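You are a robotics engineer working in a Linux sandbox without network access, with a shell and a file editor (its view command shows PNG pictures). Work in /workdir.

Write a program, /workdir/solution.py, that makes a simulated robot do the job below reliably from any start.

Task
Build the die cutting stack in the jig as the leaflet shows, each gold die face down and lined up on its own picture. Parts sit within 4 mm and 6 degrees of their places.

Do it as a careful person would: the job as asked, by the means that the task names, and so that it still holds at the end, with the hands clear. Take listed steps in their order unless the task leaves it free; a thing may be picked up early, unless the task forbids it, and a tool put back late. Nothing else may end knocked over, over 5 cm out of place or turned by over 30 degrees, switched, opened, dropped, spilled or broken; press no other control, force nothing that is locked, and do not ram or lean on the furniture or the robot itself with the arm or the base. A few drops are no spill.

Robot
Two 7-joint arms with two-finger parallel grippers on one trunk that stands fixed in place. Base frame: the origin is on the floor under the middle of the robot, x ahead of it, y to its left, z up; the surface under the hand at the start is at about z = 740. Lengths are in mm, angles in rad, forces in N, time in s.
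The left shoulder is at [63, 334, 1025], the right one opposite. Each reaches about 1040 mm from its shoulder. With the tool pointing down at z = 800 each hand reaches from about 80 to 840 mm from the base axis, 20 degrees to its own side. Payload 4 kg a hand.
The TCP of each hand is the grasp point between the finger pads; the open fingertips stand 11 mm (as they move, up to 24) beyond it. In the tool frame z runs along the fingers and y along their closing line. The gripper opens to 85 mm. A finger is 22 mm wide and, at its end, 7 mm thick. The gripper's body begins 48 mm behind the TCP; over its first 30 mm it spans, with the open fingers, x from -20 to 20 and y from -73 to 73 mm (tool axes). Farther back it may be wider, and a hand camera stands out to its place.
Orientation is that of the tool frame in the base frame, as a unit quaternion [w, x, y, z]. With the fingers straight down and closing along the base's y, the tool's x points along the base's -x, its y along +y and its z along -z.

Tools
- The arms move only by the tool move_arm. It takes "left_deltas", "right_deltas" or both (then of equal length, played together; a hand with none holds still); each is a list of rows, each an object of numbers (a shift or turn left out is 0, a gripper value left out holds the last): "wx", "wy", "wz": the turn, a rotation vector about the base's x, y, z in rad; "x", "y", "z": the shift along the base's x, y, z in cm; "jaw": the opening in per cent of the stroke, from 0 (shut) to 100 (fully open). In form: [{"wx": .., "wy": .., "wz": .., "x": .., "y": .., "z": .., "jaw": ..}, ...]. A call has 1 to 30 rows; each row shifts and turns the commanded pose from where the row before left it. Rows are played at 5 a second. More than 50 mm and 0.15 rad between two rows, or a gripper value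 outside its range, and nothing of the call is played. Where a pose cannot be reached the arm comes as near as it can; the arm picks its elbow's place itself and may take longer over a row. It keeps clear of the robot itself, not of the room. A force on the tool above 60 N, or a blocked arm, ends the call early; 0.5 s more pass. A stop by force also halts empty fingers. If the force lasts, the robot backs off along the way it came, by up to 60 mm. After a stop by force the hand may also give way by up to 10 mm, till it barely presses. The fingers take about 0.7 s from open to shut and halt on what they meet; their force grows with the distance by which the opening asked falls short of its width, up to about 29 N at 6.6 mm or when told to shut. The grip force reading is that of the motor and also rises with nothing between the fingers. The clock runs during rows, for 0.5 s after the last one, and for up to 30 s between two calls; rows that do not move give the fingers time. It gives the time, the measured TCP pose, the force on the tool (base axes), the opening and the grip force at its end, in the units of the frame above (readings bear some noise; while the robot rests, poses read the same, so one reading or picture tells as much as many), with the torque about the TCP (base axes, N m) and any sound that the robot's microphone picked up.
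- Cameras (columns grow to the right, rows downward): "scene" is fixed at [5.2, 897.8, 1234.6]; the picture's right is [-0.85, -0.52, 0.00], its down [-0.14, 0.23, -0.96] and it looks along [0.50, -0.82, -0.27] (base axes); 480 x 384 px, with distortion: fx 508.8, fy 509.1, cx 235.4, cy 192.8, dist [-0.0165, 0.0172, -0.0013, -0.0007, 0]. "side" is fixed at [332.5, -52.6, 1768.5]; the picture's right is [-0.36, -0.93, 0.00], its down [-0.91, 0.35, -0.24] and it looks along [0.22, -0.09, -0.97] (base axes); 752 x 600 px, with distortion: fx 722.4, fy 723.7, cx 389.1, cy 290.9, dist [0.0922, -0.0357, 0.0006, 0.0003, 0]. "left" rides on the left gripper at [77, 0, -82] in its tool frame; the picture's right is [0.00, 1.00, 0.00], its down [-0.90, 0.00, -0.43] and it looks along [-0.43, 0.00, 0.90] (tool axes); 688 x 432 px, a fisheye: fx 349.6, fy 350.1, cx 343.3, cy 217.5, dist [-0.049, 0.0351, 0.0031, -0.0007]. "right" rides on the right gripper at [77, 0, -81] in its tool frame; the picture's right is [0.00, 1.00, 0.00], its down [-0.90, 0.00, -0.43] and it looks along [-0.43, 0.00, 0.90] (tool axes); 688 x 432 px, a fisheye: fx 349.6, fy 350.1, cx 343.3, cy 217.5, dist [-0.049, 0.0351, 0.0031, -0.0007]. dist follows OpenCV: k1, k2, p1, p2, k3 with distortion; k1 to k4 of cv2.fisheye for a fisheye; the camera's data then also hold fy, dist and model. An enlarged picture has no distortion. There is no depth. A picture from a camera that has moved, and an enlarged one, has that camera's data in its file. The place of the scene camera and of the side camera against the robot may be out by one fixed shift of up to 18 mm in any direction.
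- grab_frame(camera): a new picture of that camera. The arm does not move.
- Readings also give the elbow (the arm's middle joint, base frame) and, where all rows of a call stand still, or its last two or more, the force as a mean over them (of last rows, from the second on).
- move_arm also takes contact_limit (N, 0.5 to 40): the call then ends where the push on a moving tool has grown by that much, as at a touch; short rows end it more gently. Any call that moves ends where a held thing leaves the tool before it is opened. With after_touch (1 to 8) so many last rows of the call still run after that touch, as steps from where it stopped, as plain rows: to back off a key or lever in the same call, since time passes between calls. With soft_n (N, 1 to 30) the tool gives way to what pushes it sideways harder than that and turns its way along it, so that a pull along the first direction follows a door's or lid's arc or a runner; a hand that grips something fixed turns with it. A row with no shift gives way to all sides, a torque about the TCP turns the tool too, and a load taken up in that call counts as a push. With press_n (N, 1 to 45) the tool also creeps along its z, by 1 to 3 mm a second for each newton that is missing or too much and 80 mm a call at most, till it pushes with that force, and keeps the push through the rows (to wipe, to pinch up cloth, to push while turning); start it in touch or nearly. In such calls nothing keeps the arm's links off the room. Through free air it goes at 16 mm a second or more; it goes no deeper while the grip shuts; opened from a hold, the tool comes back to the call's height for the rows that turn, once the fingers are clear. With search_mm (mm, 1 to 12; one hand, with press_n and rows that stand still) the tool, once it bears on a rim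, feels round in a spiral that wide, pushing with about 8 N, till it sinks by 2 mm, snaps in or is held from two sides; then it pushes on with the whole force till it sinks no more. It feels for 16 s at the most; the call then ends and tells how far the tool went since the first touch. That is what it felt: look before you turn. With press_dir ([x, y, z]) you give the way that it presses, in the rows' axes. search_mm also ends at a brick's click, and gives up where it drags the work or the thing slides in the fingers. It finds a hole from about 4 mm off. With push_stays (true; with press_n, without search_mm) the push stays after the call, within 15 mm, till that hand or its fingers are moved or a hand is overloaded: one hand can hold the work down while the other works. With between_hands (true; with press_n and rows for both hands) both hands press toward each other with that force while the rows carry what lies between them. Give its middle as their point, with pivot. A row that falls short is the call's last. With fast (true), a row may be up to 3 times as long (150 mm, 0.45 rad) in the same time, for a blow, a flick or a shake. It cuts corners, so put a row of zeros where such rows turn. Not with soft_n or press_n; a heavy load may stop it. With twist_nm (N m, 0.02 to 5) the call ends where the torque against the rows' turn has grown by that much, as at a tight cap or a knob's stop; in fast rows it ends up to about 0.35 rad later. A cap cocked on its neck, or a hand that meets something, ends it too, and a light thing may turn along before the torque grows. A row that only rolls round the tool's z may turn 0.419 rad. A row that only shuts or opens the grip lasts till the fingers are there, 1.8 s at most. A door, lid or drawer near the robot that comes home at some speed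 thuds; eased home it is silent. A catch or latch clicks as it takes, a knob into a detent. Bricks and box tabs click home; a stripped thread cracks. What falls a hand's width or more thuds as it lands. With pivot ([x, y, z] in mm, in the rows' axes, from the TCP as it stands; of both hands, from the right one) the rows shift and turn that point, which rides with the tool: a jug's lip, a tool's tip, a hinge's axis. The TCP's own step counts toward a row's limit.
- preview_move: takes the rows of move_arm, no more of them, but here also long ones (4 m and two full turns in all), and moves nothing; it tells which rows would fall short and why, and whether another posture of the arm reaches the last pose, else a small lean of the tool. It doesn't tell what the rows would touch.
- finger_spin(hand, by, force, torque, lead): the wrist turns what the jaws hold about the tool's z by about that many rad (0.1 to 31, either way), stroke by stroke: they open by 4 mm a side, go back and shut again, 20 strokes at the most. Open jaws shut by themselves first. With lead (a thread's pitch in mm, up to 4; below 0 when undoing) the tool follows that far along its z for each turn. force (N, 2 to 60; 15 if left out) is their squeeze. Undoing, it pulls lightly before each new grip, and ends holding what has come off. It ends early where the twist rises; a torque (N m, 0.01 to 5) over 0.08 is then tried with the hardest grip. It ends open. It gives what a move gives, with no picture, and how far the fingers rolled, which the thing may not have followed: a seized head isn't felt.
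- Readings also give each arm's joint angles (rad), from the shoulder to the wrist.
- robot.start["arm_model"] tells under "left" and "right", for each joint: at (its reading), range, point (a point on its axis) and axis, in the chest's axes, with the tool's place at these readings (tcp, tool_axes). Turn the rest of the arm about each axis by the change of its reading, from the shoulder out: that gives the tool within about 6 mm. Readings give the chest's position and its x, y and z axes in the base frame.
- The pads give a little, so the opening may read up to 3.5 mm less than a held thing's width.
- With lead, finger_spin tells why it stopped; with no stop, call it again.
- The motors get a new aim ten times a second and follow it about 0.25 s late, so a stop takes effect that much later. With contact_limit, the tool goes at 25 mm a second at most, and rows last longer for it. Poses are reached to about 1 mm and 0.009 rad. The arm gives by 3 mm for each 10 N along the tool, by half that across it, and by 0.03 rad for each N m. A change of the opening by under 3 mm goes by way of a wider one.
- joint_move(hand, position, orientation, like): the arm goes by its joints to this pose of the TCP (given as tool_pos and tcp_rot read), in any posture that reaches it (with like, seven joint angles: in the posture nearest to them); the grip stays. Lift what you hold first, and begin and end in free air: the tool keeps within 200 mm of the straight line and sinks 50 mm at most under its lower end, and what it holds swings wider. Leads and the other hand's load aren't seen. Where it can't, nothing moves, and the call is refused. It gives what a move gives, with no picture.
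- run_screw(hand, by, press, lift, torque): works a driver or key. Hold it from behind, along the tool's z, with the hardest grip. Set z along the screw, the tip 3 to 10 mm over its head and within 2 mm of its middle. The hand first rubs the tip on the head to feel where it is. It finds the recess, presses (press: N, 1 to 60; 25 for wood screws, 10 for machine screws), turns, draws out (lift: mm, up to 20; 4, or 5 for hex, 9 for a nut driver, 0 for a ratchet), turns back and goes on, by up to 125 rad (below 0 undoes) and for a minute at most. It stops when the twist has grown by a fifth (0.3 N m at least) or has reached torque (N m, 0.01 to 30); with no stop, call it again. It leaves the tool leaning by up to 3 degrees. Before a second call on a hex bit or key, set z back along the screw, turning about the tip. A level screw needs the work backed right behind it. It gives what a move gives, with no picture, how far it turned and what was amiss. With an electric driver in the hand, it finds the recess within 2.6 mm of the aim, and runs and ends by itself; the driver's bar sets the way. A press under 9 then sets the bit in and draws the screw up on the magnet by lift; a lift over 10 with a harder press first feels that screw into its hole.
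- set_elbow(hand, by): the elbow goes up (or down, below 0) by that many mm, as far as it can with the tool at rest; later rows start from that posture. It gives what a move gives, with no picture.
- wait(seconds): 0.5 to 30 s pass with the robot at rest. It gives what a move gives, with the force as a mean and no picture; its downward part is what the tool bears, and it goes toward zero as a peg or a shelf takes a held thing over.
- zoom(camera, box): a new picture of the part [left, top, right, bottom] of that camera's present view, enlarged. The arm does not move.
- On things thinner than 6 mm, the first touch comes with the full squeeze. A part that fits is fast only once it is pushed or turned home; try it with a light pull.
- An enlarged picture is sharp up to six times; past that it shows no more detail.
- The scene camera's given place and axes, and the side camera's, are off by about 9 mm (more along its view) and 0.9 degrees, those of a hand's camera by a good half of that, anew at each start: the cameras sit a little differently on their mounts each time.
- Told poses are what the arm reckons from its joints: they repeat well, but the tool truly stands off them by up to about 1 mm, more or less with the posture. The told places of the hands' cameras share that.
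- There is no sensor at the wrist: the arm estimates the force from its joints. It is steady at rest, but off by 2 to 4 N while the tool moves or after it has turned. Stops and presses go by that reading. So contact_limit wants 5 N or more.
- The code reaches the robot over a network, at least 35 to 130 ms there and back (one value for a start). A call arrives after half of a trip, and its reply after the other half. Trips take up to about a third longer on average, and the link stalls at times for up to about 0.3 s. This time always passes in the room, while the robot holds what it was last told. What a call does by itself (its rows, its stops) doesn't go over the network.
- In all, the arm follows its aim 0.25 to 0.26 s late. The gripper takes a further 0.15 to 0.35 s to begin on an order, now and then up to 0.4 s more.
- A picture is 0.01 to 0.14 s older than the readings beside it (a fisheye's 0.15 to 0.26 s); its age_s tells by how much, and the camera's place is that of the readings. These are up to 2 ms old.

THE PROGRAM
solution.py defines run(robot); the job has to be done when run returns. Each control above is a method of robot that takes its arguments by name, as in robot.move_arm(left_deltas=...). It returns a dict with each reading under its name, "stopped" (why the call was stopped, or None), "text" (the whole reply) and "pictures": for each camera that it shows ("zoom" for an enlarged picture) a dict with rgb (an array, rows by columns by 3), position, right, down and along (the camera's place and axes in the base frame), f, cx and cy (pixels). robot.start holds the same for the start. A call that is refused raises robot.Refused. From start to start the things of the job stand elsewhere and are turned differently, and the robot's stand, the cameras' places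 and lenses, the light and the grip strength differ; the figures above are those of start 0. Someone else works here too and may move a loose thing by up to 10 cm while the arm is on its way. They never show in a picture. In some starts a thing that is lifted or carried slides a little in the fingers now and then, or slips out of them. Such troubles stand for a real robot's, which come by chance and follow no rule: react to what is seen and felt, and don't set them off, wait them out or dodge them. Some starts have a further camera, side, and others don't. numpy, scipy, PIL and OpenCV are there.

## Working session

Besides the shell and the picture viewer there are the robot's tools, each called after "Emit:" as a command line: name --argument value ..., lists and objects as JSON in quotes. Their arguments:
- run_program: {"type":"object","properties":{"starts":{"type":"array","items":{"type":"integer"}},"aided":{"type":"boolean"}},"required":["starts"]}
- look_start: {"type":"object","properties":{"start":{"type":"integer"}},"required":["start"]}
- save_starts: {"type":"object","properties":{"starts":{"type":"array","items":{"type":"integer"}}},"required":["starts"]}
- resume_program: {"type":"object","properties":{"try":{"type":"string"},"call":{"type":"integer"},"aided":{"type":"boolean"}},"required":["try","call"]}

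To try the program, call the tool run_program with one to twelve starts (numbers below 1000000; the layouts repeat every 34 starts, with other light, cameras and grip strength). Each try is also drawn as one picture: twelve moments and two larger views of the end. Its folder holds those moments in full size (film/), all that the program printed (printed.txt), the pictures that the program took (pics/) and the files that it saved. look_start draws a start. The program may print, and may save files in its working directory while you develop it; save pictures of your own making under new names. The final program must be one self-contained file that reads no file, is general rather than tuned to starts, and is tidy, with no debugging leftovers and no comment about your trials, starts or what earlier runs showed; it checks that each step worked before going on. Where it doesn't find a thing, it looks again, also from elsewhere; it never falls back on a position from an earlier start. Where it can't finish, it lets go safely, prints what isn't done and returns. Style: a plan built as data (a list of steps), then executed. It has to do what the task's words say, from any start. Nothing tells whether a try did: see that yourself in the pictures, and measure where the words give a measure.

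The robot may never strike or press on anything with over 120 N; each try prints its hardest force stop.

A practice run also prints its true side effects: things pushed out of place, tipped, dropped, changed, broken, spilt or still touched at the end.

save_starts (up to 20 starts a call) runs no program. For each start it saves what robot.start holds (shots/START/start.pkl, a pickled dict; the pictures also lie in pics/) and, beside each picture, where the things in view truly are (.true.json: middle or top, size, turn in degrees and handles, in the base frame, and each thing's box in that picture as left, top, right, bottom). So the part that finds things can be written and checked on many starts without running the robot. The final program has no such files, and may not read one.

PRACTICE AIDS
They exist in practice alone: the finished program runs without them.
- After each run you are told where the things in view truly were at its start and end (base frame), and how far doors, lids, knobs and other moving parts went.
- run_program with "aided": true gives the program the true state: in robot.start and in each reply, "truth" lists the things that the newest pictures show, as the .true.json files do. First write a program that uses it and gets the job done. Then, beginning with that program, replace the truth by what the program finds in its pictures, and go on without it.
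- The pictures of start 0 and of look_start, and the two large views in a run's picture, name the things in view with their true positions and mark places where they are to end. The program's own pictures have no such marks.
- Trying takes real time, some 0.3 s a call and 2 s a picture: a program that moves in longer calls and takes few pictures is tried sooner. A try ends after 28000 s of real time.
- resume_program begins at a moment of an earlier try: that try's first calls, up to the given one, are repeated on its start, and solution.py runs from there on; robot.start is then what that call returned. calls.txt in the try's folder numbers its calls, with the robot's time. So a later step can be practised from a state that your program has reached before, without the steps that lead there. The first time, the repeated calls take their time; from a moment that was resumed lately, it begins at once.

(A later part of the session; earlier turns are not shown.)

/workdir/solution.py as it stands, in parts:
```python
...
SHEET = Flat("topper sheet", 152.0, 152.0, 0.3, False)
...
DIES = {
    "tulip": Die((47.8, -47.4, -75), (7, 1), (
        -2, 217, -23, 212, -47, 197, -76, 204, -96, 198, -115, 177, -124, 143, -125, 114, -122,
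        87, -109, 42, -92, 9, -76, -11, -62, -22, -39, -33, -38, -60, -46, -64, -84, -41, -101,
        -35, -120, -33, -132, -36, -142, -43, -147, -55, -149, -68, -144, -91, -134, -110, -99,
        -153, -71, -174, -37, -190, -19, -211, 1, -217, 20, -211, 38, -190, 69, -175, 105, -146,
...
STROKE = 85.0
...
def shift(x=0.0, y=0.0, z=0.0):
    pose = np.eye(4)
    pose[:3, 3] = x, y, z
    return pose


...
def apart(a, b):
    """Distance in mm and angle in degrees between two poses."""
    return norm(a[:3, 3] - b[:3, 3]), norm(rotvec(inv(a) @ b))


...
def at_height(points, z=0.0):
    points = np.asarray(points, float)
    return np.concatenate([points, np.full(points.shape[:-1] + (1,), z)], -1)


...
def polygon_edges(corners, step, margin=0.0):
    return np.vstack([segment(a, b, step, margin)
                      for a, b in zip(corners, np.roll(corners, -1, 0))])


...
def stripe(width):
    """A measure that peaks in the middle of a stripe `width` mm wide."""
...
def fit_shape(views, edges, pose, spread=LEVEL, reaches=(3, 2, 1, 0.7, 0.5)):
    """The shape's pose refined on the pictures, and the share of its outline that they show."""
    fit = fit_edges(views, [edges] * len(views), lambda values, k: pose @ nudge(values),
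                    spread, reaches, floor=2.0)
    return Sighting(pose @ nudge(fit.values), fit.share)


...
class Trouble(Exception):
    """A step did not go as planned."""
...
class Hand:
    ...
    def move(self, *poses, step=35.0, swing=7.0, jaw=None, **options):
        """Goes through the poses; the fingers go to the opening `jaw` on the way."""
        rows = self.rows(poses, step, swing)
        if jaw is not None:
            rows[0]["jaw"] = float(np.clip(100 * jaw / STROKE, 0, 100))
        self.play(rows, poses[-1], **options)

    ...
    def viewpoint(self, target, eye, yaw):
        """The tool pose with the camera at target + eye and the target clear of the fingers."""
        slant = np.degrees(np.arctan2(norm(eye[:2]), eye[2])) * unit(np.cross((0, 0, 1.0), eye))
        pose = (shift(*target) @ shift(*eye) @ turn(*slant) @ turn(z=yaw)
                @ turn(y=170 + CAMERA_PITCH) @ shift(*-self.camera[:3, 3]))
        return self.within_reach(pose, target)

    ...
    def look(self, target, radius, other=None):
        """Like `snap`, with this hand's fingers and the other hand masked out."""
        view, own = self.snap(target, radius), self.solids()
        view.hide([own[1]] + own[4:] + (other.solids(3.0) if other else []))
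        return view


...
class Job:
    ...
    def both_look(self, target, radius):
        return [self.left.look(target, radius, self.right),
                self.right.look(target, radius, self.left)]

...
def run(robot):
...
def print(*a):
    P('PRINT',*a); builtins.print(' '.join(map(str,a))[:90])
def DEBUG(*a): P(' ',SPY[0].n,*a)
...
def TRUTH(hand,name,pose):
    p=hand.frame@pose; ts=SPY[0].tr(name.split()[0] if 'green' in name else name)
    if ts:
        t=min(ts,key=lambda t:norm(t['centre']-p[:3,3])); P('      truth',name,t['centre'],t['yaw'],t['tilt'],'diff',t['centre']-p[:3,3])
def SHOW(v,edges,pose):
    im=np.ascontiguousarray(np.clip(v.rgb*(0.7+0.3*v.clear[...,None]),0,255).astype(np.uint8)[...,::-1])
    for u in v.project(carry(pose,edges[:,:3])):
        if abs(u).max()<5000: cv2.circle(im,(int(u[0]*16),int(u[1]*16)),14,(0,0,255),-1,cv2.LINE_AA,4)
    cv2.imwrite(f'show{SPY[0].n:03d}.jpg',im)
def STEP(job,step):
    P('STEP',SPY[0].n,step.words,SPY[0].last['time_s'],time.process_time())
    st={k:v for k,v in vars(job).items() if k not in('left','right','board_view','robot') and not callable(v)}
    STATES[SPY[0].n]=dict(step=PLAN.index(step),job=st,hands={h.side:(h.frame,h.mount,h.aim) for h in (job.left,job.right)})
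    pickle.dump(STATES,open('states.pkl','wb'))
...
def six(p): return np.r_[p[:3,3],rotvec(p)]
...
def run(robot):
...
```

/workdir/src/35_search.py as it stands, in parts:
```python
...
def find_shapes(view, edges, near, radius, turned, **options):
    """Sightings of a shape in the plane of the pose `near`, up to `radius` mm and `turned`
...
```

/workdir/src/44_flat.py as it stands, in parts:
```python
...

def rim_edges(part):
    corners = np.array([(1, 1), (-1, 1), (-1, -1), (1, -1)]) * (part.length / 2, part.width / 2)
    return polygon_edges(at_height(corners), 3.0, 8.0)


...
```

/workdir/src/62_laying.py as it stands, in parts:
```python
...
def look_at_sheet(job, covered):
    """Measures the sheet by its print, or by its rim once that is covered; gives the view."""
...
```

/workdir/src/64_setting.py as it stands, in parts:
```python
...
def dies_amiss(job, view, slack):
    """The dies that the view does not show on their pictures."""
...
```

```bash
cd /workdir && cat src/62_laying.py src/64_setting.py src/70_plan.py
```

```text
# ---------------------------------------------------------------- laying flat parts

RACK_SIDE = (-40.0, 280.0, 70.0)
GRIP_DEPTH = 16.0
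LAY_TILT = 40.0
SHEET_CREEP = 8.0


def edge_grip(part, sign, lean, offset=0.0):
    """The tool's pose in a flat part's frame, at its left (+1) or right (-1) long edge."""
    return (shift(offset, sign * (part.width / 2 - GRIP_DEPTH)) @ turn(z=sign * lean)
            @ turn(x=sign * 90) @ shift(z=-TIP_SHUT))


def hinged(part, level, angle, back=0.0):
    """The part as a lid that is open by `angle`, its foot `back` mm from its final place."""
    return (shift(0, part.width / 2 - back, level) @ turn(x=-angle)
            @ shift(0, -part.width / 2, part.thickness / 2))


def lay(job, part, level):
    in_left = draw_from_rack(job, part, find_in_rack(job, part))
    in_right = hand_over(job, part, in_left)
    close_like_lid(job, part, level, in_right)


def find_in_rack(job, part):
    for left_eye, right_eye in (((0, 20, 380), (-20, -440, 350)),
                                ((-60, -50, 400), (-120, -400, 380)),
                                ((30, 110, 400), (40, -420, 300))):
        job.right.move(job.right.viewpoint(RACK_SIDE, right_eye, 180), jaw=STROKE)
        job.left.move(job.left.viewpoint(RACK_SIDE, left_eye, 180), jaw=STROKE)
        pose = find_standing(job.both_look(RACK_SIDE, 290), part, RACK_SIDE, 230)
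        if pose is not None:
            return pose
    raise Trouble(f"no {part.name} was found in the rack")


def check_standing(job, part, pose):
    seen = fit_standing(job.both_look(carry(pose, (0, part.width / 2 - 20, 0)), 160), part, pose)
    if seen.share < 0.72:
        raise Trouble(f"the {part.name} is no longer where it was")
    return seen.pose


def close_on(hand, part):
    hand.set_jaw(0, 10)
    DEBUG('gripped', hand.side, hand.gap, hand.force)
    if abs(hand.gap - part.thickness) > 1.2:
        raise Trouble(f"the {hand.side} fingers did not close on the {part.name}")


def draw_from_rack(job, part, pose):
    """The left hand takes the part by its top edge; gives the part's pose in that hand."""
    hand, lifted = job.left, shift(z=PLATE.width + 20)
    for lean, offset in ((10, 0), (20, 0), (30, 0), (30, -25), (35, -50)):
        grip = edge_grip(part, 1, lean, offset)
        if hand.stretch(lifted @ pose @ grip) < EASY_STRETCH:
            break
    hand.move(shift(z=90) @ pose @ grip, shift(z=40) @ pose @ grip, jaw=30)
    pose = check_standing(job, part, pose)
    hand.move(shift(z=25) @ pose @ grip, pose @ grip, step=5, contact_limit=8)
    pose = check_standing(job, part, pose)
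    close_on(hand, part)
    held = inv(hand.pose) @ pose
    hand.way_down = [lifted @ hand.pose, hand.pose]
    hand.move(shift(z=45) @ hand.way_down[1], step=8)
    hand.move(hand.way_down[0])
    return held


def measure_held(part, holder, watcher, held):
    """The part's pose in the holding hand, as the other hand sees it."""
    pose = holder.pose @ held
    for step_aside in (shift(-50, 0, 30), shift(0, 50 * watcher.sign, 0), shift()):
        view = watcher.look(pose[:3, 3], part.length / 2 + 55, holder)
        seen = find_shapes(view, face_edges(part), pose, 35, 15, spread=(5, 5, 1, 1, 0.5, 5),
                           reaches=(4, 3, 2, 1, 0.7) if part is SHEET else (5, 3, 2, 2))[0]
        DEBUG('held', holder.side, six(inv(pose) @ seen.pose), seen.share, holder.gap)
        if seen.share > 0.7:
            return inv(holder.pose) @ seen.pose
        watcher.move(step_aside @ watcher.aim)
    raise Trouble(f"the {part.name} is not seen in the {holder.side} hand")


def hand_over(job, part, in_left):
    """The right hand takes the part by its other long edge; gives its pose in that hand."""
    left, right = job.left, job.right
    left.move(shift(left.home[0, 3] + 130, 40, 220) @ inv(in_left), step=25, swing=5)
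    pose = left.pose @ measure_held(part, left, right, in_left)
    grip = pose @ edge_grip(part, -1, 15)
    right.move(grip @ shift(z=-60), jaw=40)
    right.move(grip, step=15)
    close_on(right, part)
    held = inv(right.pose) @ pose
    left.set_jaw(40)
    left.way_down = []
    left.move(left.aim @ shift(z=-60), left.viewpoint((0, 0, 40), (-30, 190, 340), 180), jaw=STROKE)
    return held


def close_like_lid(job, part, level, held):
    """Stands the part on its left edge, then lowers its right edge on the lower finger."""
    hand, tilt = job.right, np.radians(LAY_TILT)
    back = SHEET_CREEP if part is SHEET else max(0, part.thickness * np.sin(tilt) - 0.5)
    standing = hinged(part, level, LAY_TILT, back)
    hand.way_down = [shift(0, -10, 70) @ standing @ inv(held), standing @ inv(held)]
    hand.move(hand.way_down[0], shift(0, -3, 24) @ hand.way_down[1], step=20, swing=4)
    tool = standing @ inv(measure_held(part, hand, job.left, held))
    hand.move(shift(0, -3, 24) @ tool, shift(z=1) @ tool, step=4, swing=2)
    DEBUG('down', hand.force)

    def tip(gap):
        return carry(tool, (-PAD_WIDTH / 2, gap / 2, tip_reach(gap)))

    def edge(angle):
        return carry(hinged(part, level, angle, back * angle / LAY_TILT),
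                     (0, -part.width / 2, -part.thickness / 2))

    under = tip(part.thickness) - edge(LAY_TILT)
    gap = (part.thickness + 4 - under[2]) / np.cos(tilt)
    lowest = level + 7.5 * np.cos(tilt) + 2
    path = [edge(angle) + under for angle in np.arange(LAY_TILT - 10, 0, -1.0)]
    path = [point for point in path if point[2] > lowest][::-3][::-1]
    x, outside = under[0], -POCKET[1] - 0.5
    way_out = [(x, outside + 7.5 * np.sin(tilt), lowest), (x, outside, level + 2),
               (x, outside - 5, level + 2)]
    hand.way_down = []
    hand.set_jaw(gap, 4)
    hand.move(*[shift(*point - tip(gap)) @ tool for point in path], step=10)
    hand.move(*[shift(*point - tip(gap)) @ tool for point in way_out], step=1.5)
    hand.move(shift(0, -25, 10) @ hand.aim, shift(0, -40, 130) @ hand.aim)


def slide_to_middle(hand, pose):
    """Slides a flat part from this pose to the middle of the jig, with two fingertips."""
    x, y, yaw = *pose[:2, 3], yaw_of(pose)
    hand.drag(carry(pose, (-24, 0, 0)), 60, [turn(z=-0.3 * yaw) @ inv(level_pose(x, y, 0, yaw))])


def seat(job, part, level):
    """Sees that a plate or the shim lies level in the pocket; slides it in if it does not."""
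    home = shift(z=level + part.thickness / 2)
    for eye in ((0, -60, 270), (-60, -90, 280), (10, -30, 300)) * 2:
        job.right.move(job.right.viewpoint((0, 0, 0), eye, 180), jaw=STROKE)
        views = job.both_look(home[:3, 3], part.length / 2 + 50)
        loosely = dict(spread=(3, 3, 3, 3, 3, 3), reaches=(6, 4, 3, 2))
        pose = find_shapes(views[1], rim_edges(part), home, 40, 20, **loosely)[0].pose
        pose, share = fit_shape(views, rim_edges(part), pose, **loosely)
        DEBUG('laid', part.name, six(inv(home) @ pose), share)
        if share > 0.8:
            distance, angle = apart(pose, home)
            if distance < 4.5 and angle < 1.8:
                return
            slide_to_middle(job.right, pose @ shift(z=part.thickness / 2))
    raise Trouble(f"the {part.name} does not lie in the pocket")


def feel_plate(job):
    """Touches the bottom plate; its height corrects what the right camera has told."""
    hand = job.right
    higher = hand.drag(np.array([-50, -20, PLATE.thickness]), 20, [])
    DEBUG('felt', higher, hand.frame[2, 3] + higher)
    if abs(higher) > 4.5:
        raise Trouble("the bottom plate does not lie flat in the jig")
    hand.adopt_frame(shift(z=higher))
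    hand.mount = inv(hand.camera) @ shift(z=-higher) @ hand.camera @ hand.mount


def look_at_sheet(job, covered):
    """Measures the sheet by its print, or by its rim once that is covered; gives the view."""
    hand = job.right
    for eye in ((10, 0, 210), (-50, -40, 230), (0, 50, 250)):
        hand.move(hand.viewpoint((0, 0, 0), eye, 180), jaw=STROKE)
        view = hand.look((0, 0, 0), 120)
        if covered:
            seen = find_shapes(view, rim_edges(SHEET), job.sheet, 15, 8, strength=fading(1, -1, 0))
        else:
            seen = find_shapes(view, print_edges(), job.sheet, 45, 20)
        DEBUG('sheet', six(seen[0].pose)[[0, 1, 5]], seen[0].share)
        if seen[0].share > 0.6:
            job.sheet = seen[0].pose
            return view
    raise Trouble("the topper sheet is not seen on the plate")


def centre_sheet(job):
    for tolerance in (1.0, 1.0, 1.2, 1.2, 1.5, 2.0):
        look_at_sheet(job, covered=False)
        if max(norm(job.sheet[:2, 3]), abs(yaw_of(job.sheet)) * 1.5) < tolerance:
            return
        slide_to_middle(job.right, job.sheet)
    raise Trouble("the topper sheet could not be centred")


# ---------------------------------------------------------------- setting dies

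BOARD_SIDE = (-40.0, -280.0, PEG_TOP + DIE_THICKNESS)
DIE_DEPTH = 4.5
CARRY_HEIGHT = 32.0


def die_goal(job, name):
    return job.sheet @ picture_pose(name) @ shift(z=DIE_THICKNESS)


def set_die(job, name):
    goal = die_goal(job, name)
    pose = find_die(job, name)
    if pose[2, 3] < 0:
        release_die(job.right, name, goal, pick_die(job.right, name, pose, goal))
        pose = goal
    line_up(job.right, name, pose, goal)


def find_die(job, name):
    """The die's pose on its peg or, if it has left that, on the stack."""
    hand = job.right
    for eye in ((0, 40, 400), (-130, 0, 380), (40, -110, 380), (-60, 120, 340)):
        if job.board_view is None:
            hand.move(hand.viewpoint(BOARD_SIDE, eye, -120), jaw=STROKE)
            job.board_view = hand.look(BOARD_SIDE, 280)
            job.board_view.hide([box_corners((*-POCKET, 0), (*POCKET, SHIM_LEVEL))])
        pose = spot_die(job.board_view, name, shift(*BOARD_SIDE), 260)
        if pose is not None:
            return pose
        job.board_view = None
    for eye in ((10, 0, 230), (-60, -60, 230)):
        hand.move(hand.viewpoint((0, 0, 0), eye, 180), jaw=STROKE)
        pose = spot_die(hand.look((0, 0, 0), 130), name, shift(z=SHIM_LEVEL), 115,
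                        strength=GOLD_ON_PAPER)
        if pose is not None:
            return pose
    raise Trouble(f"the {name} die was not found")


def check_die(hand, name, pose, radius):
    pose = spot_die(hand.look(pose[:3, 3], 35 + radius), name, pose, radius, 20)
    if pose is None:
        raise Trouble(f"the {name} die is no longer where it was")
    return pose


def pick_die(hand, name, pose, goal):
    """Takes the die by its rim and lifts it; gives the die's pose in the hand."""
    middle, width, opening = die_grip(name)
    grip = min((middle @ pointing_down(0, 0, tip_reach(width) - DIE_DEPTH, yaw) for yaw in (0, 180)),
               key=lambda grip: max(abs(hand.heading(end @ grip)) for end in (pose, goal)))
    hand.move(shift(z=55) @ pose @ grip, jaw=opening)
    pose = check_die(hand, name, pose, 15)
    hand.move(shift(z=25) @ pose @ grip)
    hand.move(pose @ grip, step=5, contact_limit=8)
    pose = check_die(hand, name, pose, 4)
    hand.set_jaw(width - 3.5, 4)
    if hand.squeeze < 10:
        hand.set_jaw(hand.gap - 3.5)
    DEBUG('die grip', width, hand.gap, hand.squeeze)
    if hand.squeeze < 6:
        raise Trouble(f"the fingers did not close on the {name} die")
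    held = inv(hand.pose) @ pose
    hand.way_down = [shift(z=CARRY_HEIGHT - pose[2, 3]) @ hand.pose, hand.pose]
    hand.move(hand.way_down[0], step=15)
    pose = hand.pose @ held
    seen = spot_die(hand.look(pose[:3, 3], 38), name, pose, 8, 20, spread=(3, 3, 1, 2, 2, 6))
    DEBUG('die held', six(inv(pose) @ seen) if seen is not None else None, hand.gap)
    return held if seen is None else inv(hand.pose) @ seen


def release_die(hand, name, goal, held):
    """Brings the die just above its picture and lets go; the fingers keep off the sheet."""
    level = level_pose(*held[:3, 3], yaw_of(held)) @ turn(x=180)
    tool = hand.within_reach(shift(z=15) @ goal @ inv(level), goal[:3, 3])
    corners = np.vstack([*(box_corners(*box) for box in tool_boxes(hand.gap + 6)),
                         carry(held, die_edges(name)[:, :3])])
    tool = shift(z=goal[2, 3] + 1.7 - carry(tool, corners)[:, 2].min()) @ tool
    hand.move(shift(z=CARRY_HEIGHT - 10) @ tool, shift(z=8) @ tool)
    hand.way_down = [tool]
    hand.move(tool, step=4)
    DEBUG('at release', six(inv(tool) @ hand.pose), hand.gap, hand.squeeze)
    gap = hand.gap
    hand.set_jaw(gap)
    hand.set_jaw(gap + 6)
    hand.way_down = []
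    hand.move(shift(z=15) @ hand.aim, hand.within_reach(shift(z=55) @ hand.aim, goal[:3, 3]),
              step=15)


def lined_up(pose, goal, slack=1.0):
    distance, angle = apart(pose, goal)
    return distance < 2.0 * slack and angle < 3.0 * slack


def line_up(hand, name, pose, goal):
    """Looks at the die on the sheet, and slides it under the fingertips until it is in place."""
    for eye in (None, *((30, 0, 170), (-30, -50, 180), (0, 40, 190)) * 3):
        if eye:
            hand.move(hand.viewpoint(pose[:3, 3], eye, -160), jaw=60)
        seen = spot_die(hand.look(pose[:3, 3], 50), name, pose, 25, 180 if eye else 30,
                        strength=GOLD_ON_PAPER)
        if seen is None:
            continue
        DEBUG('die set' if eye is None else 'die slid', name, six(inv(goal) @ seen)[[0, 1, 5]], 1)
        if lined_up(seen, goal):
            return
        spin = np.clip(1.3 * yaw_of(inv(seen) @ goal), -40, 40)
        way = goal[:3, 3] - seen[:3, 3]
        hand.drag(seen[:3, 3], 6, [shift(*way[:2]) @ about(seen[:3, 3], turn(z=spin))])
        pose = goal
    raise Trouble(f"the {name} die is not lined up on its picture")


def dies_amiss(job, view, slack):
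    """The dies that the view does not show on their pictures."""
    amiss = []
    for name in DIES:
        goal = die_goal(job, name)
        pose = spot_die(view, name, goal, 8, 15, strength=GOLD_ON_PAPER)
        DEBUG('die check', name, six(inv(goal) @ pose)[[0, 1, 5]] if pose is not None else None)
        if pose is None or not lined_up(pose, goal, slack):
            amiss.append(name)
    return amiss


def check_dies(job):
    """Looks at all dies once more before they are covered, and lines up those that have moved."""
    for name in dies_amiss(job, look_at_sheet(job, covered=True), slack=1.15):
        line_up(job.right, name, die_goal(job, name), die_goal(job, name))


def check_stack(job):
    """Looks through the top plate and the shim at the sheet and the dies."""
    amiss = dies_amiss(job, look_at_sheet(job, covered=True), slack=2.0)
    if norm(job.sheet[:2, 3]) > 4:
        amiss.append(SHEET.name)
    if amiss:
        raise Trouble("not seen in place: " + ", ".join(amiss))


# ---------------------------------------------------------------- the plan

ATTEMPTS = 4
Step = namedtuple("Step", "words action arguments", defaults=[()])
PLAN = [
    Step("find the jig and calibrate the cameras on it", calibrate),
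    Step("lay the bottom plate", lay, (PLATE, 0.0)),
    Step("seat the bottom plate", seat, (PLATE, 0.0)),
    Step("feel the height of the bottom plate", feel_plate),
    Step("lay the topper sheet", lay, (SHEET, SHEET_LEVEL)),
    Step("centre the topper sheet", centre_sheet),
    *[Step(f"set the {name} die on its picture", set_die, (name,)) for name in DIES],
    Step("check all dies", check_dies),
    Step("lay the shim", lay, (SHIM, SHIM_LEVEL)),
    Step("seat the shim", seat, (SHIM, SHIM_LEVEL)),
    Step("lay the top plate", lay, (PLATE, TOP_LEVEL)),
    Step("seat the top plate", seat, (PLATE, TOP_LEVEL)),
    Step("check the finished stack", check_stack),
]


def carry_out(robot, job, step):
    """Does a step, from its beginning again if it goes wrong; tells whether it is done."""
    for _ in range(ATTEMPTS):
        STEP(job, step)
        try:
            step.action(job, *step.arguments)
            return True
        except (Trouble, robot.Refused) as trouble:
            print(f"Trying to {step.words}: {trouble}")
            job.clear_hands()
    return False


def run(robot):
    job = Job(robot)
    for number, step in enumerate(PLAN):
        if not carry_out(robot, job, step):
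            print("Not done:", "; ".join(step.words for step in PLAN[number:]))
            return
    job.clear_hands()
    print("The stack is built.")
```

```bash
cd /workdir && cat my/dev.py my/mk.sh my/lib.py my/state.py my/st.py my/judge.py my/dies.py my/slides.py my/track.py my/t.py my/e9.py | cut -c1-260
```

```text
import pickle,time,builtins
np.set_printoptions(precision=2, suppress=True, linewidth=190)
LOG=open('log.txt','w'); SPY=[None]
def P(*a):
    builtins.print(*[round(float(x),2) if isinstance(x,(float,np.floating)) else x for x in a],file=LOG); LOG.flush()
def print(*a):
    P('PRINT',*a); builtins.print(' '.join(map(str,a))[:90])
def DEBUG(*a): P(' ',SPY[0].n,*a)
class Spy:
    def __init__(s,robot):
        s.r=robot; s.start=robot.start; s.Refused=robot.Refused; s.truth=robot.start.get('truth'); s.n=0; s.last=robot.start; SPY[0]=s; s.rec=[]
    def __getattr__(s,k):
        def f(**kw):
            s.n+=1; r=getattr(s.r,k)(**kw)
            if r.get('truth') and r['pictures']: s.truth=r['truth']
            if 'time_s' in r: s.last=r
            if r.get('stopped'): P('  STOP',s.n,k,r['stopped'])
            for key in r:
                if k not in ('zoom','grab_frame','preview_move') and key not in s.start and key!='truth' and 'joints allow' not in key and 'mean force' not in key and not key.startswith('stopped'): P('  NOTE',s.n,key,'::',r[key] if r[key]!=key else '')
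            s.rec.append((k,kw,{a:b for a,b in r.items() if a!='pictures'}))
            return r
        return f
    def tr(s,name): return [t for t in s.truth or [] if name in t['name']]
    def show(s,*names):
        for n in names:
            for t in s.tr(n): P('    T',t['name'],t['centre'],t['yaw'],t['tilt'],t['foot_top_z'])
def TRUTH(hand,name,pose):
    p=hand.frame@pose; ts=SPY[0].tr(name.split()[0] if 'green' in name else name)
    if ts:
        t=min(ts,key=lambda t:norm(t['centre']-p[:3,3])); P('      truth',name,t['centre'],t['yaw'],t['tilt'],'diff',t['centre']-p[:3,3])
def SHOW(v,edges,pose):
    im=np.ascontiguousarray(np.clip(v.rgb*(0.7+0.3*v.clear[...,None]),0,255).astype(np.uint8)[...,::-1])
    for u in v.project(carry(pose,edges[:,:3])):
        if abs(u).max()<5000: cv2.circle(im,(int(u[0]*16),int(u[1]*16)),14,(0,0,255),-1,cv2.LINE_AA,4)
    cv2.imwrite(f'show{SPY[0].n:03d}.jpg',im)
def STEP(job,step):
    P('STEP',SPY[0].n,step.words,SPY[0].last['time_s'],time.process_time())
    st={k:v for k,v in vars(job).items() if k not in('left','right','board_view','robot') and not callable(v)}
    STATES[SPY[0].n]=dict(step=PLAN.index(step),job=st,hands={h.side:(h.frame,h.mount,h.aim) for h in (job.left,job.right)})
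    pickle.dump(STATES,open('states.pkl','wb'))
STATES={}
def six(p): return np.r_[p[:3,3],rotvec(p)]
def guard(f):
    def g(robot):
        robot=Spy(robot)
        try: f(robot)
        except Exception:
            import traceback; P(traceback.format_exc()[-700:]); builtins.print('EXC')
        P('END',robot.n); pickle.dump(robot.rec,open('rec.pkl','wb'))
    return g
#!/bin/bash
cd /workdir; cat src/*.py my/dev.py "$@" > solution.py; echo "run=guard(run)" >> solution.py
import glob,pickle,json,sys,re,time
sys.path.insert(0,'/workdir/my')
for _f in sorted(glob.glob('/workdir/src/*.py')): exec(compile(open(_f).read(),_f,'exec'))
from mont import mont
np.set_printoptions(precision=2, suppress=True, linewidth=170)
def pic(f):
    f=f[:-4] if f.endswith('.png') else f
    d=json.load(open(f+'.json')); d['rgb']=cv2.imread(f+'.png')[...,::-1].copy(); return d
def draw(v,pts=(),col=(255,0,0),im=None,r=1):
    im=np.ascontiguousarray(np.clip(v.rgb*(0.6+0.4*v.clear[...,None]),0,255).astype(np.uint8)[...,::-1]) if im is None else im
    if len(pts):
        for u in v.project(np.asarray(pts)[:,:3]):
            if abs(u).max()<5000: cv2.circle(im,(int(u[0]*16),int(u[1]*16)),int(r*16),col,-1,cv2.LINE_AA,4)
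    return im
def undist(d,f=None,size=None):
    K=np.array([[d['f'],0,d['cx']],[0,d['fy'],d['cy']],[0,0,1.]]); h,w=d['rgb'].shape[:2]; f=f or d['f']; w,h=size or (w,h)
    N=np.array([[f,0,w/2],[0,f,h/2],[0,0,1.]])
    m=(cv2.fisheye.initUndistortRectifyMap if d['model']=='fisheye' else cv2.initUndistortRectifyMap)(K,np.array(d['dist'],float),np.eye(3),N,(w,h),cv2.CV_32FC1)
    return dict(d,rgb=cv2.remap(d['rgb'],*m,cv2.INTER_LINEAR),f=f,cx=w/2,cy=h/2)
def truth(s):
    th={}
    for c in ['side','scene','left','right']:
        for t in json.load(open(f'/workdir/shots/{s}/pics/000_{c}.true.json'))['things']: th[(t['name'],tuple(t['centre']))]=t
    return list(th.values())
def six(p): return np.r_[p[:3,3],rotvec(p)]
def logof(run): return pickle.load(open(f'/workdir/runs/{run}/log.pkl','rb'))
def cal_of(run):
    o={}
    for l in open(f'runs/{run}/log.txt'):
        if l.startswith(('right [','left [')):
            a,b=[np.array(x.split(),float) for x in re.findall(r'\[(.*?)\]',l)]; o[l.split()[0]]=(nudge(a),nudge(b))
    return o
DEBUG=SHOW=TRUTH=lambda *a:None

class Run:
    "views of a dev run by call number"
    def __init__(s,run):
        s.d=glob.glob(f'/workdir/runs/{run}')[0]; s.rec=pickle.load(open(s.d+'/rec.pkl','rb')); s.S=pickle.load(open(s.d+'/states.pkl','rb'))
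        s.z=dict(zip([i for i,r in enumerate(s.rec,1) if r[0]=='zoom'],sorted(glob.glob(s.d+'/pics/*_zoom.png'),key=lambda f:int(f.split('/')[-1].split('_')[0]))))
    def state(s,n): return s.S[max(c for c in s.S if c<n)]
    def reading(s,n): return next(r[2] for r in s.rec[:n][::-1] if 'time_s' in r[2])
    def hand(s,n,side):
        h=Hand.__new__(Hand); h.side=side; h.frame,h.mount,_=s.state(n)['hands'][side]; h.note(s.reading(n)); return h
    def view(s,n):
        side=s.rec[n-1][1]['camera']; h=s.hand(n,side); o=s.hand(n,'left' if side=='right' else 'right')
        v=View(pic(s.z[n]),h.mount,h.frame); own=h.solids(); v.hide([own[1]]+own[4:]+o.solids(3.0)); return v
    def truth(s,n,name): return [t for t in s.rec[n-1][2].get('truth',[]) if name in t['name']]
# usage: state.py RUN CALL [go] -> my/st.py defining restore(robot) (and run, if go)
import pickle,sys,numpy as np,base64
S=pickle.load(open(f'/workdir/runs/{sys.argv[1]}/states.pkl','rb')); n=int(sys.argv[2]); k=max(c for c in S if c<=n)
out=f'''
import base64
ST=pickle.loads(base64.b64decode({base64.b64encode(pickle.dumps(S[k]))!r}))
_Job=Job
def restore(robot):
    job=_Job(robot); vars(job).update(ST['job'])
    for h in (job.left,job.right):
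        f,m,a=ST['hands'][h.side]; h.adopt_frame(f); h.mount=m
        if apart(a,h.pose)[0]<4: h.aim=a
    return job
'''
if len(sys.argv)>3: out+=f"Job=restore; PLAN[:]=PLAN[ST['step']:][:{sys.argv[3]}]\n"
open('/workdir/my/st.py','w').write(out); print(k,{c:S[c]['step'] for c in S})

import base64
ST=pickle.loads(base64.b64decode(b'gASVcAUAAAAAAAB9lCiMBHN0ZXCUSwSMA2pvYpR9lCiMBXNoZWV0lIwWbnVtcHkuX2NvcmUubXVsdGlhcnJheZSMDF9yZWNvbnN0cnVjdJSTlIwFbnVtcHmUjAduZGFycmF5lJOUSwCFlEMBYpSHlFKUKEsBSwRLBIaUaAiMBWR0eXBllJOUjAJmOJSJiIeUUpQoSwOMATyUTk5OSv////9K/////0sAd
_Job=Job
def restore(robot):
    job=_Job(robot); vars(job).update(ST['job'])
    for h in (job.left,job.right):
        f,m,a=ST['hands'][h.side]; h.adopt_frame(f); h.mount=m
        if apart(a,h.pose)[0]<4: h.aim=a
    return job
# usage: judge.py RUNPREFIX : final truth from rec.pkl of aided runs
from lib import *
for d in sorted(glob.glob(f'/workdir/runs/{sys.argv[1]}_*')):
    rec=pickle.load(open(d+'/rec.pkl','rb')); T={}; plates=[]
    for k,kw,r in rec:
        for t in r.get('truth') or []: T[t['name']]=t
        pl=[t for t in r.get('truth') or [] if 'green' in t['name']]
        if pl: plates=pl
    p=min(plates,key=lambda t:t['centre'][2]); J=level_pose(*p['centre'],wrap(p['yaw']+90,180)); o=[]
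    for n,t in T.items():
        key=[k for k in DIES if k in n]
        if key or 'sheet' in n or 'shim' in n or 'green' in n:
            if 'green' in n: t=max(plates,key=lambda t:t['centre'][2])
            g=J@picture_pose(key[0]) if key else J@turn(z=-90)
            o.append(f"{(key[0] if key else n).split()[-1][:5]} {norm(t['centre'][:2]-g[:2,3]):.0f}/{wrap(t['yaw']-yaw_of(g),180):.0f}"+(f" z{t['centre'][2]:.0f}" if not key else ''))
    print(d.split('/')[-1],len(rec),'|'.join(o))
from lib import *
D={}
for f in sorted(sum([glob.glob(f'/workdir/runs/{a}_*/log.txt') for a in sys.argv[1:]],[])):
    for l in open(f):
        m=re.search(r'die set (.*) \[(.*)\] (.*)',l)
        if m: D.setdefault(m[1],[]).append([*map(float,m[2].split()),float(m[3].split()[0])])
for n,v in D.items(): v=np.array(v); print(n[:9].ljust(9),len(v),'mean',v.mean(0)[:3],'sd',v.std(0)[:3],'max',abs(v).max(0)[:3],'minshare',v[:,3].min())
from lib import *
for f in sorted(sum([glob.glob(f'/workdir/runs/{a}_*/log.txt') for a in sys.argv[1:]],[])):
    for l in open(f):
        m=re.search(r'(die held|held \w+) \[(.*)\]',l)
        if m:
            v=np.array(m[2].split(),float)
            if (m[1]=='die held' and (abs(v[:2]).max()>2.8 or abs(v[2])>1.5 or abs(v[3:5]).max()>3.2 or abs(v[5])>6)) or (m[1]!='die held' and (abs(v[:3]).max()>3.2 or abs(v[3:]).max()>1.2)): print(f.split('/')[3],l.strip())
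import pickle,sys,numpy as np
rec=pickle.load(open(f'/workdir/runs/{sys.argv[1]}/rec.pkl','rb')); last={}
for i,(k,kw,r) in enumerate(rec,1):
    for t in r.get('truth') or []:
        if any(n in t['name'] for n in sys.argv[2:]):
            key=t['name']+(str(t['tilt']>80) if 'green' in t['name'] else ''); v=(t['centre'],t['yaw'],t['tilt'])
            if last.get(key)!=v: print(i,k,t['name'][:9],*v)
            last[key]=v
from lib import *
R={}
for s in (0,1,2,3,4,7,10,13,16):
    r=Run(f'028_start{s}'); L=open(r.d+'/log.txt').read(); o=[]
    for m,(part,level) in zip(re.finditer(r'(\d+) laid (?:green|milky)',L),((PLATE,0),(SHIM,SHIM_LEVEL),(PLATE,TOP_LEVEL))):
        n=int(m[1]); views=[r.view(n-1),r.view(n)]; home=shift(z=level+part.thickness/2)
        for w,ins in ((2,1),(2.5,1.2),(3,1.0),(3,1.5)):
            loosely = dict(spread=(3, 3, 3, 3, 3, 3), reaches=(7, 5, 4, 3),strength=stripe(w))
            e=rim_edges(part._replace(length=part.length-2*ins,width=part.width-2*ins))
            pose, share = fit_shape(views, e, home@nudge([1,-1,2,0,0,.5]), **loosely); R.setdefault((w,ins,round(level)),[]).append(np.r_[six(inv(home)@pose),share])
for k,v in sorted(R.items()): v=np.array(v); print(k,v.mean(0)[2:5],v.std(0)[:5],v[:,6].min().round(2))
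def run(robot):
    job=Job(robot)
    for step in PLAN:
        STEP(job,step)
        try: step.action(job,*step.arguments)
        except (Trouble, robot.Refused) as t:
            P('FAIL',step.words,t); R=job.right
            if step.action!=Job.set_die:
                robot.wait(seconds=1); robot.grab_frame(camera='scene'); robot.grab_frame(camera='left'); robot.grab_frame(camera='right'); return
            P('  at',six(R.pose),R.gap); R.set_jaw(50); R.move(shift(z=15)@R.aim,R.viewpoint((-20,-150,0),(0,0,400),-120)); R.look((-20,-150,0),300); robot.show(step.arguments[0]); job.board_view=None
```

```bash
cd /workdir && grep -n "" runs/028_start0/log.txt | cut -c1-170 | sed -n '1,200p' | grep -v "standing\|truth" | head -90
```

```text
1:STEP 0 find the jig and calibrate the cameras on it 0.0 0.49
2:  18 cal right [ 633.19 -110.27  789.28    0.     -0.      0.1 ] [ 2.08 -3.73 -5.22 -0.2  -0.05  0.64] [0.84 0.89 0.86 0.98 0.93 0.97]
3:  31 cal left [ 632.5  -109.84  789.62    0.      0.     -0.08] [-0.76 -0.13  7.26  0.56 -0.11 -0.17] [0.92 0.91 0.88 0.95 0.9  0.96]
4:STEP 32 lay the bottom plate 61.2 3.77
15:  43 gripped 3.2 [ 0.1 -1.8  0.6] [ 0.09 -0.72  0.66  0.1  -0.05  0.01]
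16:  47 held left [-1.1   3.36 -1.18  0.8  -0.06 -0.12] 0.98 3.2
17:  50 handover 3.2 [-1.1  1.7  1.6] [ 0.9 -1.4  5.7] [-0.64  1.26 -1.13  1.9  -1.26  0.55  1.15] [-0.35  0.88 -0.08  1.94 -1.52  1.55  1.23]
18:  54 held right [ 1.17  0.24 -0.19 -0.17  0.12  0.06] 0.99 3.2
20:  55 down [ 2.8 -1.2  6.4]
21:  58 off [2.1 0.2 4.4] 25.28 [-11.74 -61.1    9.41] [-0.15  0.93  0.11  1.67 -1.33  1.04  1.13]
22:  62 laid green plate [-0.19  0.91  2.33  0.02 -0.03  0.08] 1.0
24:STEP 63 feel that the bottom plate lies flat 126.1 8.3
25:  66 felt 0.74 790.02 [ 0.4 -1.4  9.1]
26:STEP 67 lay the topper sheet 134.6 8.31
37:  78 gripped 0.4 [-0.8 -0.2  0.4] [ 0.09 -0.53  0.13  0.13  0.16  0.17]
38:  82 held left [ 0.05 -0.19  0.38 -0.04  0.12 -0.39] 0.99 0.4
39:  85 handover 0.4 [-1.4  3.8  2.5] [ 0.7 -0.8  4.1] [-0.65  1.33 -1.2   1.88 -1.15  0.49  1.07] [-0.27  0.84  0.04  1.96 -1.56  1.61  1.24]
40:  89 held right [ 0.42  2.58  0.85  0.26 -0.13  0.12] 1.0 0.4
42:  90 down [ 2.4 -0.6  4.8]
43:  93 off [ 1.9 -0.9  4.2] 19.7 [-11.33 -63.85  13.57] [-0.07  0.93  0.23  1.67 -1.38  1.11  1.13]
44:  97 laid topper sheet [-1.19  0.82  3.35  0.   -0.   -0.1 ] 0.97
46:STEP 98 centre the topper sheet 200.3 14.5
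47:  100 sheet [-1.18  1.42 -0.13] 0.93
48:  106 sheet [ 0.31  0.77 -0.01] 0.97
49:STEP 106 set the tulip die on its picture 211.2 17.07
50:  108 find tulip [-114.31 -325.86  -45.21] 0.93
51:  114 die grip 29.55 29.5 11.1 42.36 1.51
52:  117 die held [ 1.74  1.64  0.55 -0.47 -1.4   2.31] 1.0 29.5 0.39
53:  118 at release [-0.19  0.45  0.08  0.13 -0.09 -0.1 ]
54:  121 die set tulip [ 0.39 -1.03  0.73] 0.99
55:STEP 121 set the butterfly die on its picture 235.6 18.57
56:  121 find butterfly [   6.81 -202.64 -119.46] 0.98
57:  128 die grip 32.99 32.4 11.3 50.31 1.3
58:  131 die held [-0.71  0.75  0.54 -0.86 -0.09 -0.93] 0.99 32.4 1.05
59:  132 at release [-0.22 -0.32 -0.17  0.03  0.16  0.12]
60:  135 die set butterfly [ 0.88 -0.51 -0.32] 1.0
61:STEP 135 set the wild rose die on its picture 257.1 20.12
62:  135 find wild rose [ -89.23 -393.45  -45.04] 0.98
63:  141 die grip 32.01 32.0 11.3 59.95 1.85
64:  144 die held [ 0.81  0.58  0.19 -0.89 -0.19 -0.5 ] 0.99 32.0 0.24
65:  145 at release [-0.    0.83  0.18 -0.    0.   -0.27]
66:  148 die set wild rose [ 0.82  0.46 -4.01] 1.0
67:STEP 148 set the bow die on its picture 279.3 21.73
68:  148 find bow [ -42.07 -298.1   -85.21] 0.94
69:  154 die grip 34.26 34.6 10.8 85.16 2.03
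70:  157 die held [ 0.7   0.66  0.68 -0.47 -0.44 -0.51] 0.98 34.6 1.62
71:  158 at release [-0.42 -0.02  0.14  0.01 -0.16  0.1 ]
72:  161 die set bow [2.21 0.03 0.42] 1.0
73:STEP 161 set the teacup die on its picture 300.9 23.55
74:  161 find teacup [-138.96 -257.97  -34.91] 1.0
75:  167 die grip 28.99 28.8 10.7 -44.91 0.19
76:  170 die held [ 1.41 -1.23  0.3   0.18  1.13 -0.87] 1.0 28.8 -1.42
77:  171 at release [-0.05  0.06  0.26 -0.08 -0.08 -0.36]
78:  174 die set teacup [-0.35 -0.05 -0.53] 0.8
79:STEP 174 set the heart die on its picture 322.9 25.04
80:  174 find heart [ -19.1  -365.07  -96.7 ] 0.77
81:  180 die grip 35.97 36.0 11.3 27.09 1.28
82:  183 die held [ 0.83  1.38  0.29 -0.64 -0.61 -1.05] 0.99 36.0 0.42
83:  184 at release [0.72 0.78 0.24 0.11 0.03 0.06]
84:  187 die set heart [-0.13  0.42 -0.57] 0.99
85:STEP 187 set the gift tag die on its picture 345.6 26.3
86:  187 find gift tag [  33.94 -270.38  -79.9 ] 0.98
87:  194 die grip 26.02 25.9 10.2 -0.12 0.64
88:  197 die held [ 0.68 -0.46  0.14 -1.1  -0.31 -1.96] 0.98 25.9 0.53
89:  198 at release [ 0.49  0.09  0.26 -0.    0.    0.27]
90:  201 die set gift tag [0.74 0.98 1.69] 0.96
91:STEP 201 set the oak leaf die on its picture 366.3 27.43
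92:  201 find oak leaf [ -67.83 -231.23  -64.61] 0.89
93:  208 die grip 28.73 28.4 8.6 30.28 1.14
94:  211 die held [ 1.14  1.09  0.53 -0.54 -0.7  -0.99] 1.0 28.4 -0.27
95:  212 at release [-0.52  0.04  0.21 -0.09  0.13 -0.02]
96:  215 die set oak leaf [-0.28 -0.68 -0.91] 0.95
97:STEP 215 set the bluebird die on its picture 387.4 28.63
98:  215 find bluebird [  58.47 -338.58  -49.78] 0.97
99:  222 die grip 24.13 23.0 10.5 -35.76 0.12
100:  225 die held [ 0.86 -0.06  0.25  0.23  0.96 -2.32] 1.0 23.0 -1.07
101:  226 at release [ 0.46 -0.09  0.03 -0.02 -0.26  0.52]
102:  229 die set bluebird [-1.82 -0.5  -0.34] 0.98
103:STEP 229 lay the shim 410.5 29.94
114:  240 gripped 0.7 [ 1.9 -1.8 -0.3] [-0.74  0.64  0.44  0.12  0.02  0.14]
115:  244 held left [-0.18  0.1  -1.14  0.16  0.08 -0.13] 1.0 0.7
116:  247 handover 0.7 [-0.5  3.2  1.8] [-2.6  0.6 -0.5] [-0.64  1.27 -1.13  1.89 -1.25  0.56  1.15] [-0.18  0.86  0.17  1.94 -1.58  1.71  1.23]
117:  251 held right [-0.21  2.09 -1.42  0.8   0.2   0.19] 0.96 0.7
119:  252 down [-1.4  1.1  1.3]
120:  255 off [-1.3  1.8  0.1] 18.7 [-10.69 -61.81  13.66] [ 0.01  0.93  0.36  1.69 -1.44  1.18  1.16]
121:  259 laid milky shim [ 1.28  0.59  2.6   0.17  0.8  -0.27] 0.98
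123:STEP 260 lay the top plate 472.8 33.54
134:  271 gripped 3.2 [ 0.5 -2.4  1. ] [-0.11 -0.48  0.67  0.34  0.24  0.03]
135:  275 held left [-1.78  2.75 -1.72  0.69 -0.01  0.11] 1.0 3.2
136:  278 handover 3.2 [-1.6  1.9  1.4] [-2.2 -0.5  0.7] [-0.56  1.15 -0.95  1.89 -1.38  0.75  1.2 ] [-0.17  0.86  0.18  1.96 -1.59  1.73  1.24]
```

```bash
cd /workdir && python3 - <<'EOF'
import re
def sub(f,a,b):
    s=open(f).read(); assert s.count(a)==1,(f,a,s.count(a)); open(f,'w').write(s.replace(a,b))
sub('src/44_flat.py','''def rim_edges(part):
    corners = np.array([(1, 1), (-1, 1), (-1, -1), (1, -1)]) * (part.length / 2, part.width / 2)
    return polygon_edges(at_height(corners), 3.0, 8.0)
''','''def rim_edges(part, inset=0.0):
    half = np.array([part.length, part.width]) / 2 - inset
    return polygon_edges(at_height(half * [(1, 1), (-1, 1), (-1, -1), (1, -1)]), 3.0, 8.0)
''')
sub('src/62_laying.py','''    home = shift(z=level + part.thickness / 2)
    for eye in ((0, -60, 270), (-60, -90, 280), (10, -30, 300)) * 2:
        job.right.move(job.right.viewpoint((0, 0, 0), eye, 180), jaw=STROKE)
        views = job.both_look(home[:3, 3], part.length / 2 + 50)
        loosely = dict(spread=(3, 3, 3, 3, 3, 3), reaches=(6, 4, 3, 2))
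        pose = find_shapes(views[1], rim_edges(part), home, 40, 20, **loosely)[0].pose
        pose, share = fit_shape(views, rim_edges(part), pose, **loosely)
        DEBUG('laid', part.name, six(inv(home) @ pose), share)
        if share > 0.8:
            distance, angle = apart(pose, home)
            if distance < 4.5 and angle < 1.8:
                return
''','''    home, rim = shift(z=level + part.thickness / 2), rim_edges(part, 1.2)
    loosely = dict(spread=(3, 3, 3, 3, 3, 3), reaches=(7, 5, 4, 3), strength=stripe(2.5))
    for eye in ((0, -60, 270), (-60, -90, 280), (10, -30, 300)) * 2:
        job.left.move(watching_jig(job.left), jaw=STROKE)
        job.right.move(job.right.viewpoint((0, 0, 0), eye, 180), jaw=STROKE)
        views = job.both_look(home[:3, 3], part.length / 2 + 50)
        pose = find_shapes(views[1], rim, home, 40, 20, **loosely)[0].pose
        pose, share = fit_shape(views, rim, pose, **loosely)
        DEBUG('laid', part.name, six(inv(home) @ pose), share)
        if share > 0.8:
            distance, angle = apart(pose, home)
            if distance < 4.5 and angle < 2.2:
                job.left.move(job.left.home)
                return
''')
sub('src/62_laying.py','''    left.move(left.aim @ shift(z=-60), left.viewpoint((0, 0, 40), (-30, 190, 340), 180), jaw=STROKE)
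''','''    left.move(left.aim @ shift(z=-60), watching_jig(left), jaw=STROKE)
''')
sub('src/62_laying.py','''def hand_over(job''','''def watching_jig(hand):
    return hand.viewpoint((0, 0, 40), (-30, 190, 340), 180)


def hand_over(job''')
sub('src/64_setting.py','''    """Looks through the top plate and the shim at the sheet and the dies."""
    amiss = dies_amiss(job, look_at_sheet(job, covered=True), slack=2.0)
    if norm(job.sheet[:2, 3]) > 4:
        amiss.append(SHEET.name)
    if amiss:
        raise Trouble("not seen in place: " + ", ".join(amiss))
''','''    """Looks at the dies through the top plate and the shim."""
    hand, amiss = job.right, list(DIES)
    for eye in ((10, 0, 210), (-50, -40, 230), (0, 50, 250)):
        hand.move(hand.viewpoint((0, 0, 0), eye, 180), jaw=STROKE)
        amiss = dies_amiss(job, hand.look((0, 0, 0), 120), amiss, slack=2.0)
        if not amiss:
            return
    raise Trouble("not seen in place: " + ", ".join(amiss))
''')
sub('src/64_setting.py','''def dies_amiss(job, view, slack):
    """The dies that the view does not show on their pictures."""
    amiss = []
    for name in DIES:''','''def dies_amiss(job, view, names, slack):
    """Those of the dies that the view does not show on their pictures."""
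    amiss = []
    for name in names:''')
sub('src/64_setting.py','covered=True), slack=1.15)','covered=True), DIES, slack=1.15)')
EOF
cat > my/final.py <<'EOF'
# builds the final solution.py without debug lines
import glob,re,subprocess,sys
s=''.join(open(f).read() for f in sorted(glob.glob('/workdir/src/*.py')))
out=[l for l in s.split('\n') if not re.match(r'\s*(DEBUG|SHOW|TRUTH|STEP)\(',l) and not l.endswith('# DEBUG')]
dst=sys.argv[1] if len(sys.argv)>1 else '/workdir/solution.py'
open(dst,'w').write('\n'.join(out)); compile('\n'.join(out),dst,'exec')
print(len(out),'lines; long:',[i+1 for i,l in enumerate(out) if len(l)>100])
subprocess.run(['python3','-m','pyflakes',dst])
EOF
python3 my/final.py /tmp/final.py; my/mk.sh
```

```text
1296 lines; long: [1166]
python3.13: No module named pyflakes
```

Emit:
run_program --starts '[42,43]' --aided true

```text
start 42: the program ran to its end; ended at 572 s after 345 calls; force stops 0; side effects: none; picture: runs/029_start42/film.png
truly, at the start (base frame, mm): green cutting plate middle [684.0, 245.0, 827.0], turned -71.0 degrees; garden topper sheet middle [700.0, 197.0, 826.0], turned -71.0 degrees; wild rose die middle [582.0, -309.0, 776.0], turned -83.0 degrees; butterfly die middle [776.0, -220.0, 776.0], turned -158.0 degrees; tulip die middle [605.0, -241.0, 776.0], turned -83.0 degrees; heart die middle [655.0, -330.0, 776.0], turned -135.0 degrees; teacup die middle [628.0, -172.0, 776.0], turned -73.0 degrees; bow die middle [679.0, -264.0, 776.0], turned -123.0 degrees; bluebird die middle [732.0, -358.0, 776.0], turned -88.0 degrees; oak leaf die middle [700.0, -196.0, 776.0], turned -103.0 degrees; gift tag die middle [755.0, -290.0, 776.0], turned -118.0 degrees; milky shim middle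 [668.0, 292.0, 827.0], turned -71.0 degrees; green cutting plate middle [652.0, 340.0, 827.0], turned -71.0 degrees; die board middle [680.0, -265.0, 758.0], turned -108.0 degrees; plate rack middle [677.0, 266.0, 759.0], turned -71.0 degrees
truly, at the end (base frame, mm): green cutting plate middle [734.0, -9.0, 792.0], turned -90.0 degrees; garden topper sheet middle [733.0, -9.0, 793.0], turned -90.0 degrees; wild rose die middle [779.0, 40.0, 794.0], turned -90.0 degrees; butterfly die middle [779.0, -7.0, 794.0], turned -110.0 degrees; tulip die middle [781.0, -56.0, 794.0], turned -75.0 degrees; heart die middle [730.0, 40.0, 794.0], turned -102.0 degrees; teacup die middle [732.0, -10.0, 794.0], turned -90.0 degrees; bow die middle [731.0, -59.0, 794.0], turned -80.0 degrees; bluebird die middle [683.0, 39.0, 794.0], turned -88.0 degrees; oak leaf die middle [684.0, -6.0, 794.0], turned -126.0 degrees; gift tag die middle [685.0, -56.0, 794.0], turned -63.0 degrees; milky shim middle [668.0, 292.0, 827.0], turned -71.0 degrees; green cutting plate middle [652.0, 340.0, 827.0], turned -71.0 degrees; plate rack middle [677.0, 266.0, 759.0], turned -71.0 degrees
Trying to check all dies: the right hand fell short by 7 mm, 3 deg
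Trying to check all dies: the topper sheet is not seen on the plate
Trying to check all dies: the topper sheet is not seen on the plate
Trying to check all dies: the topper sheet is not seen on the plate
Not done: check all dies; lay the shim; seat the shim; lay the top plate; seat the top pla

start 43: the program ran to its end; ended at 673 s after 384 calls; force stops 0; side effects: none; picture: runs/029_start43/film.png
truly, at the start (base frame, mm): green cutting plate middle [610.0, 244.0, 827.0], turned -106.0 degrees; garden topper sheet middle [596.0, 196.0, 826.0], turned -106.0 degrees; wild rose die middle [535.0, -367.0, 776.0], turned -83.0 degrees; butterfly die middle [729.0, -276.0, 776.0], turned -158.0 degrees; tulip die middle [557.0, -298.0, 776.0], turned -83.0 degrees; heart die middle [608.0, -387.0, 776.0], turned -135.0 degrees; teacup die middle [580.0, -230.0, 776.0], turned -73.0 degrees; bow die middle [631.0, -321.0, 776.0], turned -123.0 degrees; bluebird die middle [685.0, -415.0, 776.0], turned -88.0 degrees; oak leaf die middle [652.0, -252.0, 776.0], turned -103.0 degrees; gift tag die middle [708.0, -346.0, 776.0], turned -118.0 degrees; milky shim middle [624.0, 292.0, 827.0], turned -106.0 degrees; green cutting plate middle [638.0, 340.0, 827.0], turned -106.0 degrees; plate rack middle [617.0, 266.0, 759.0], turned -106.0 degrees; ink cube middle [548.0, -610.0, 750.0], turned -100.0 degrees
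truly, at the end (base frame, mm): green cutting plate middle [633.0, -9.0, 792.0], turned -90.0 degrees; garden topper sheet middle [632.0, -11.0, 793.0], turned -90.0 degrees; wild rose die middle [679.0, 38.0, 794.0], turned -92.0 degrees; butterfly die middle [679.0, -10.0, 794.0], turned -109.0 degrees; tulip die middle [679.0, -58.0, 794.0], turned -75.0 degrees; heart die middle [630.0, 38.0, 794.0], turned -103.0 degrees; teacup die middle [633.0, -11.0, 794.0], turned -90.0 degrees; bow die middle [634.0, -58.0, 794.0], turned -80.0 degrees; bluebird die middle [584.0, 36.0, 794.0], turned -90.0 degrees; oak leaf die middle [583.0, -9.0, 794.0], turned -126.0 degrees; gift tag die middle [586.0, -58.0, 794.0], turned -66.0 degrees; milky shim middle [633.0, -9.0, 795.0], turned -90.0 degrees; green cutting plate middle [633.0, -9.0, 797.0], turned -90.0 degrees; plate rack middle [617.0, 266.0, 759.0], turned -106.0 degrees; die board middle [633.0, -322.0, 758.0], turned -108.0 degrees; ink cube middle [548.0, -610.0, 750.0], turned -100.0 degrees
Trying to check all dies: the topper sheet is not seen on the plate
Trying to check all dies: the topper sheet is not seen on the plate
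Trying to check all dies: the topper sheet is not seen on the plate
The stack is built.
```

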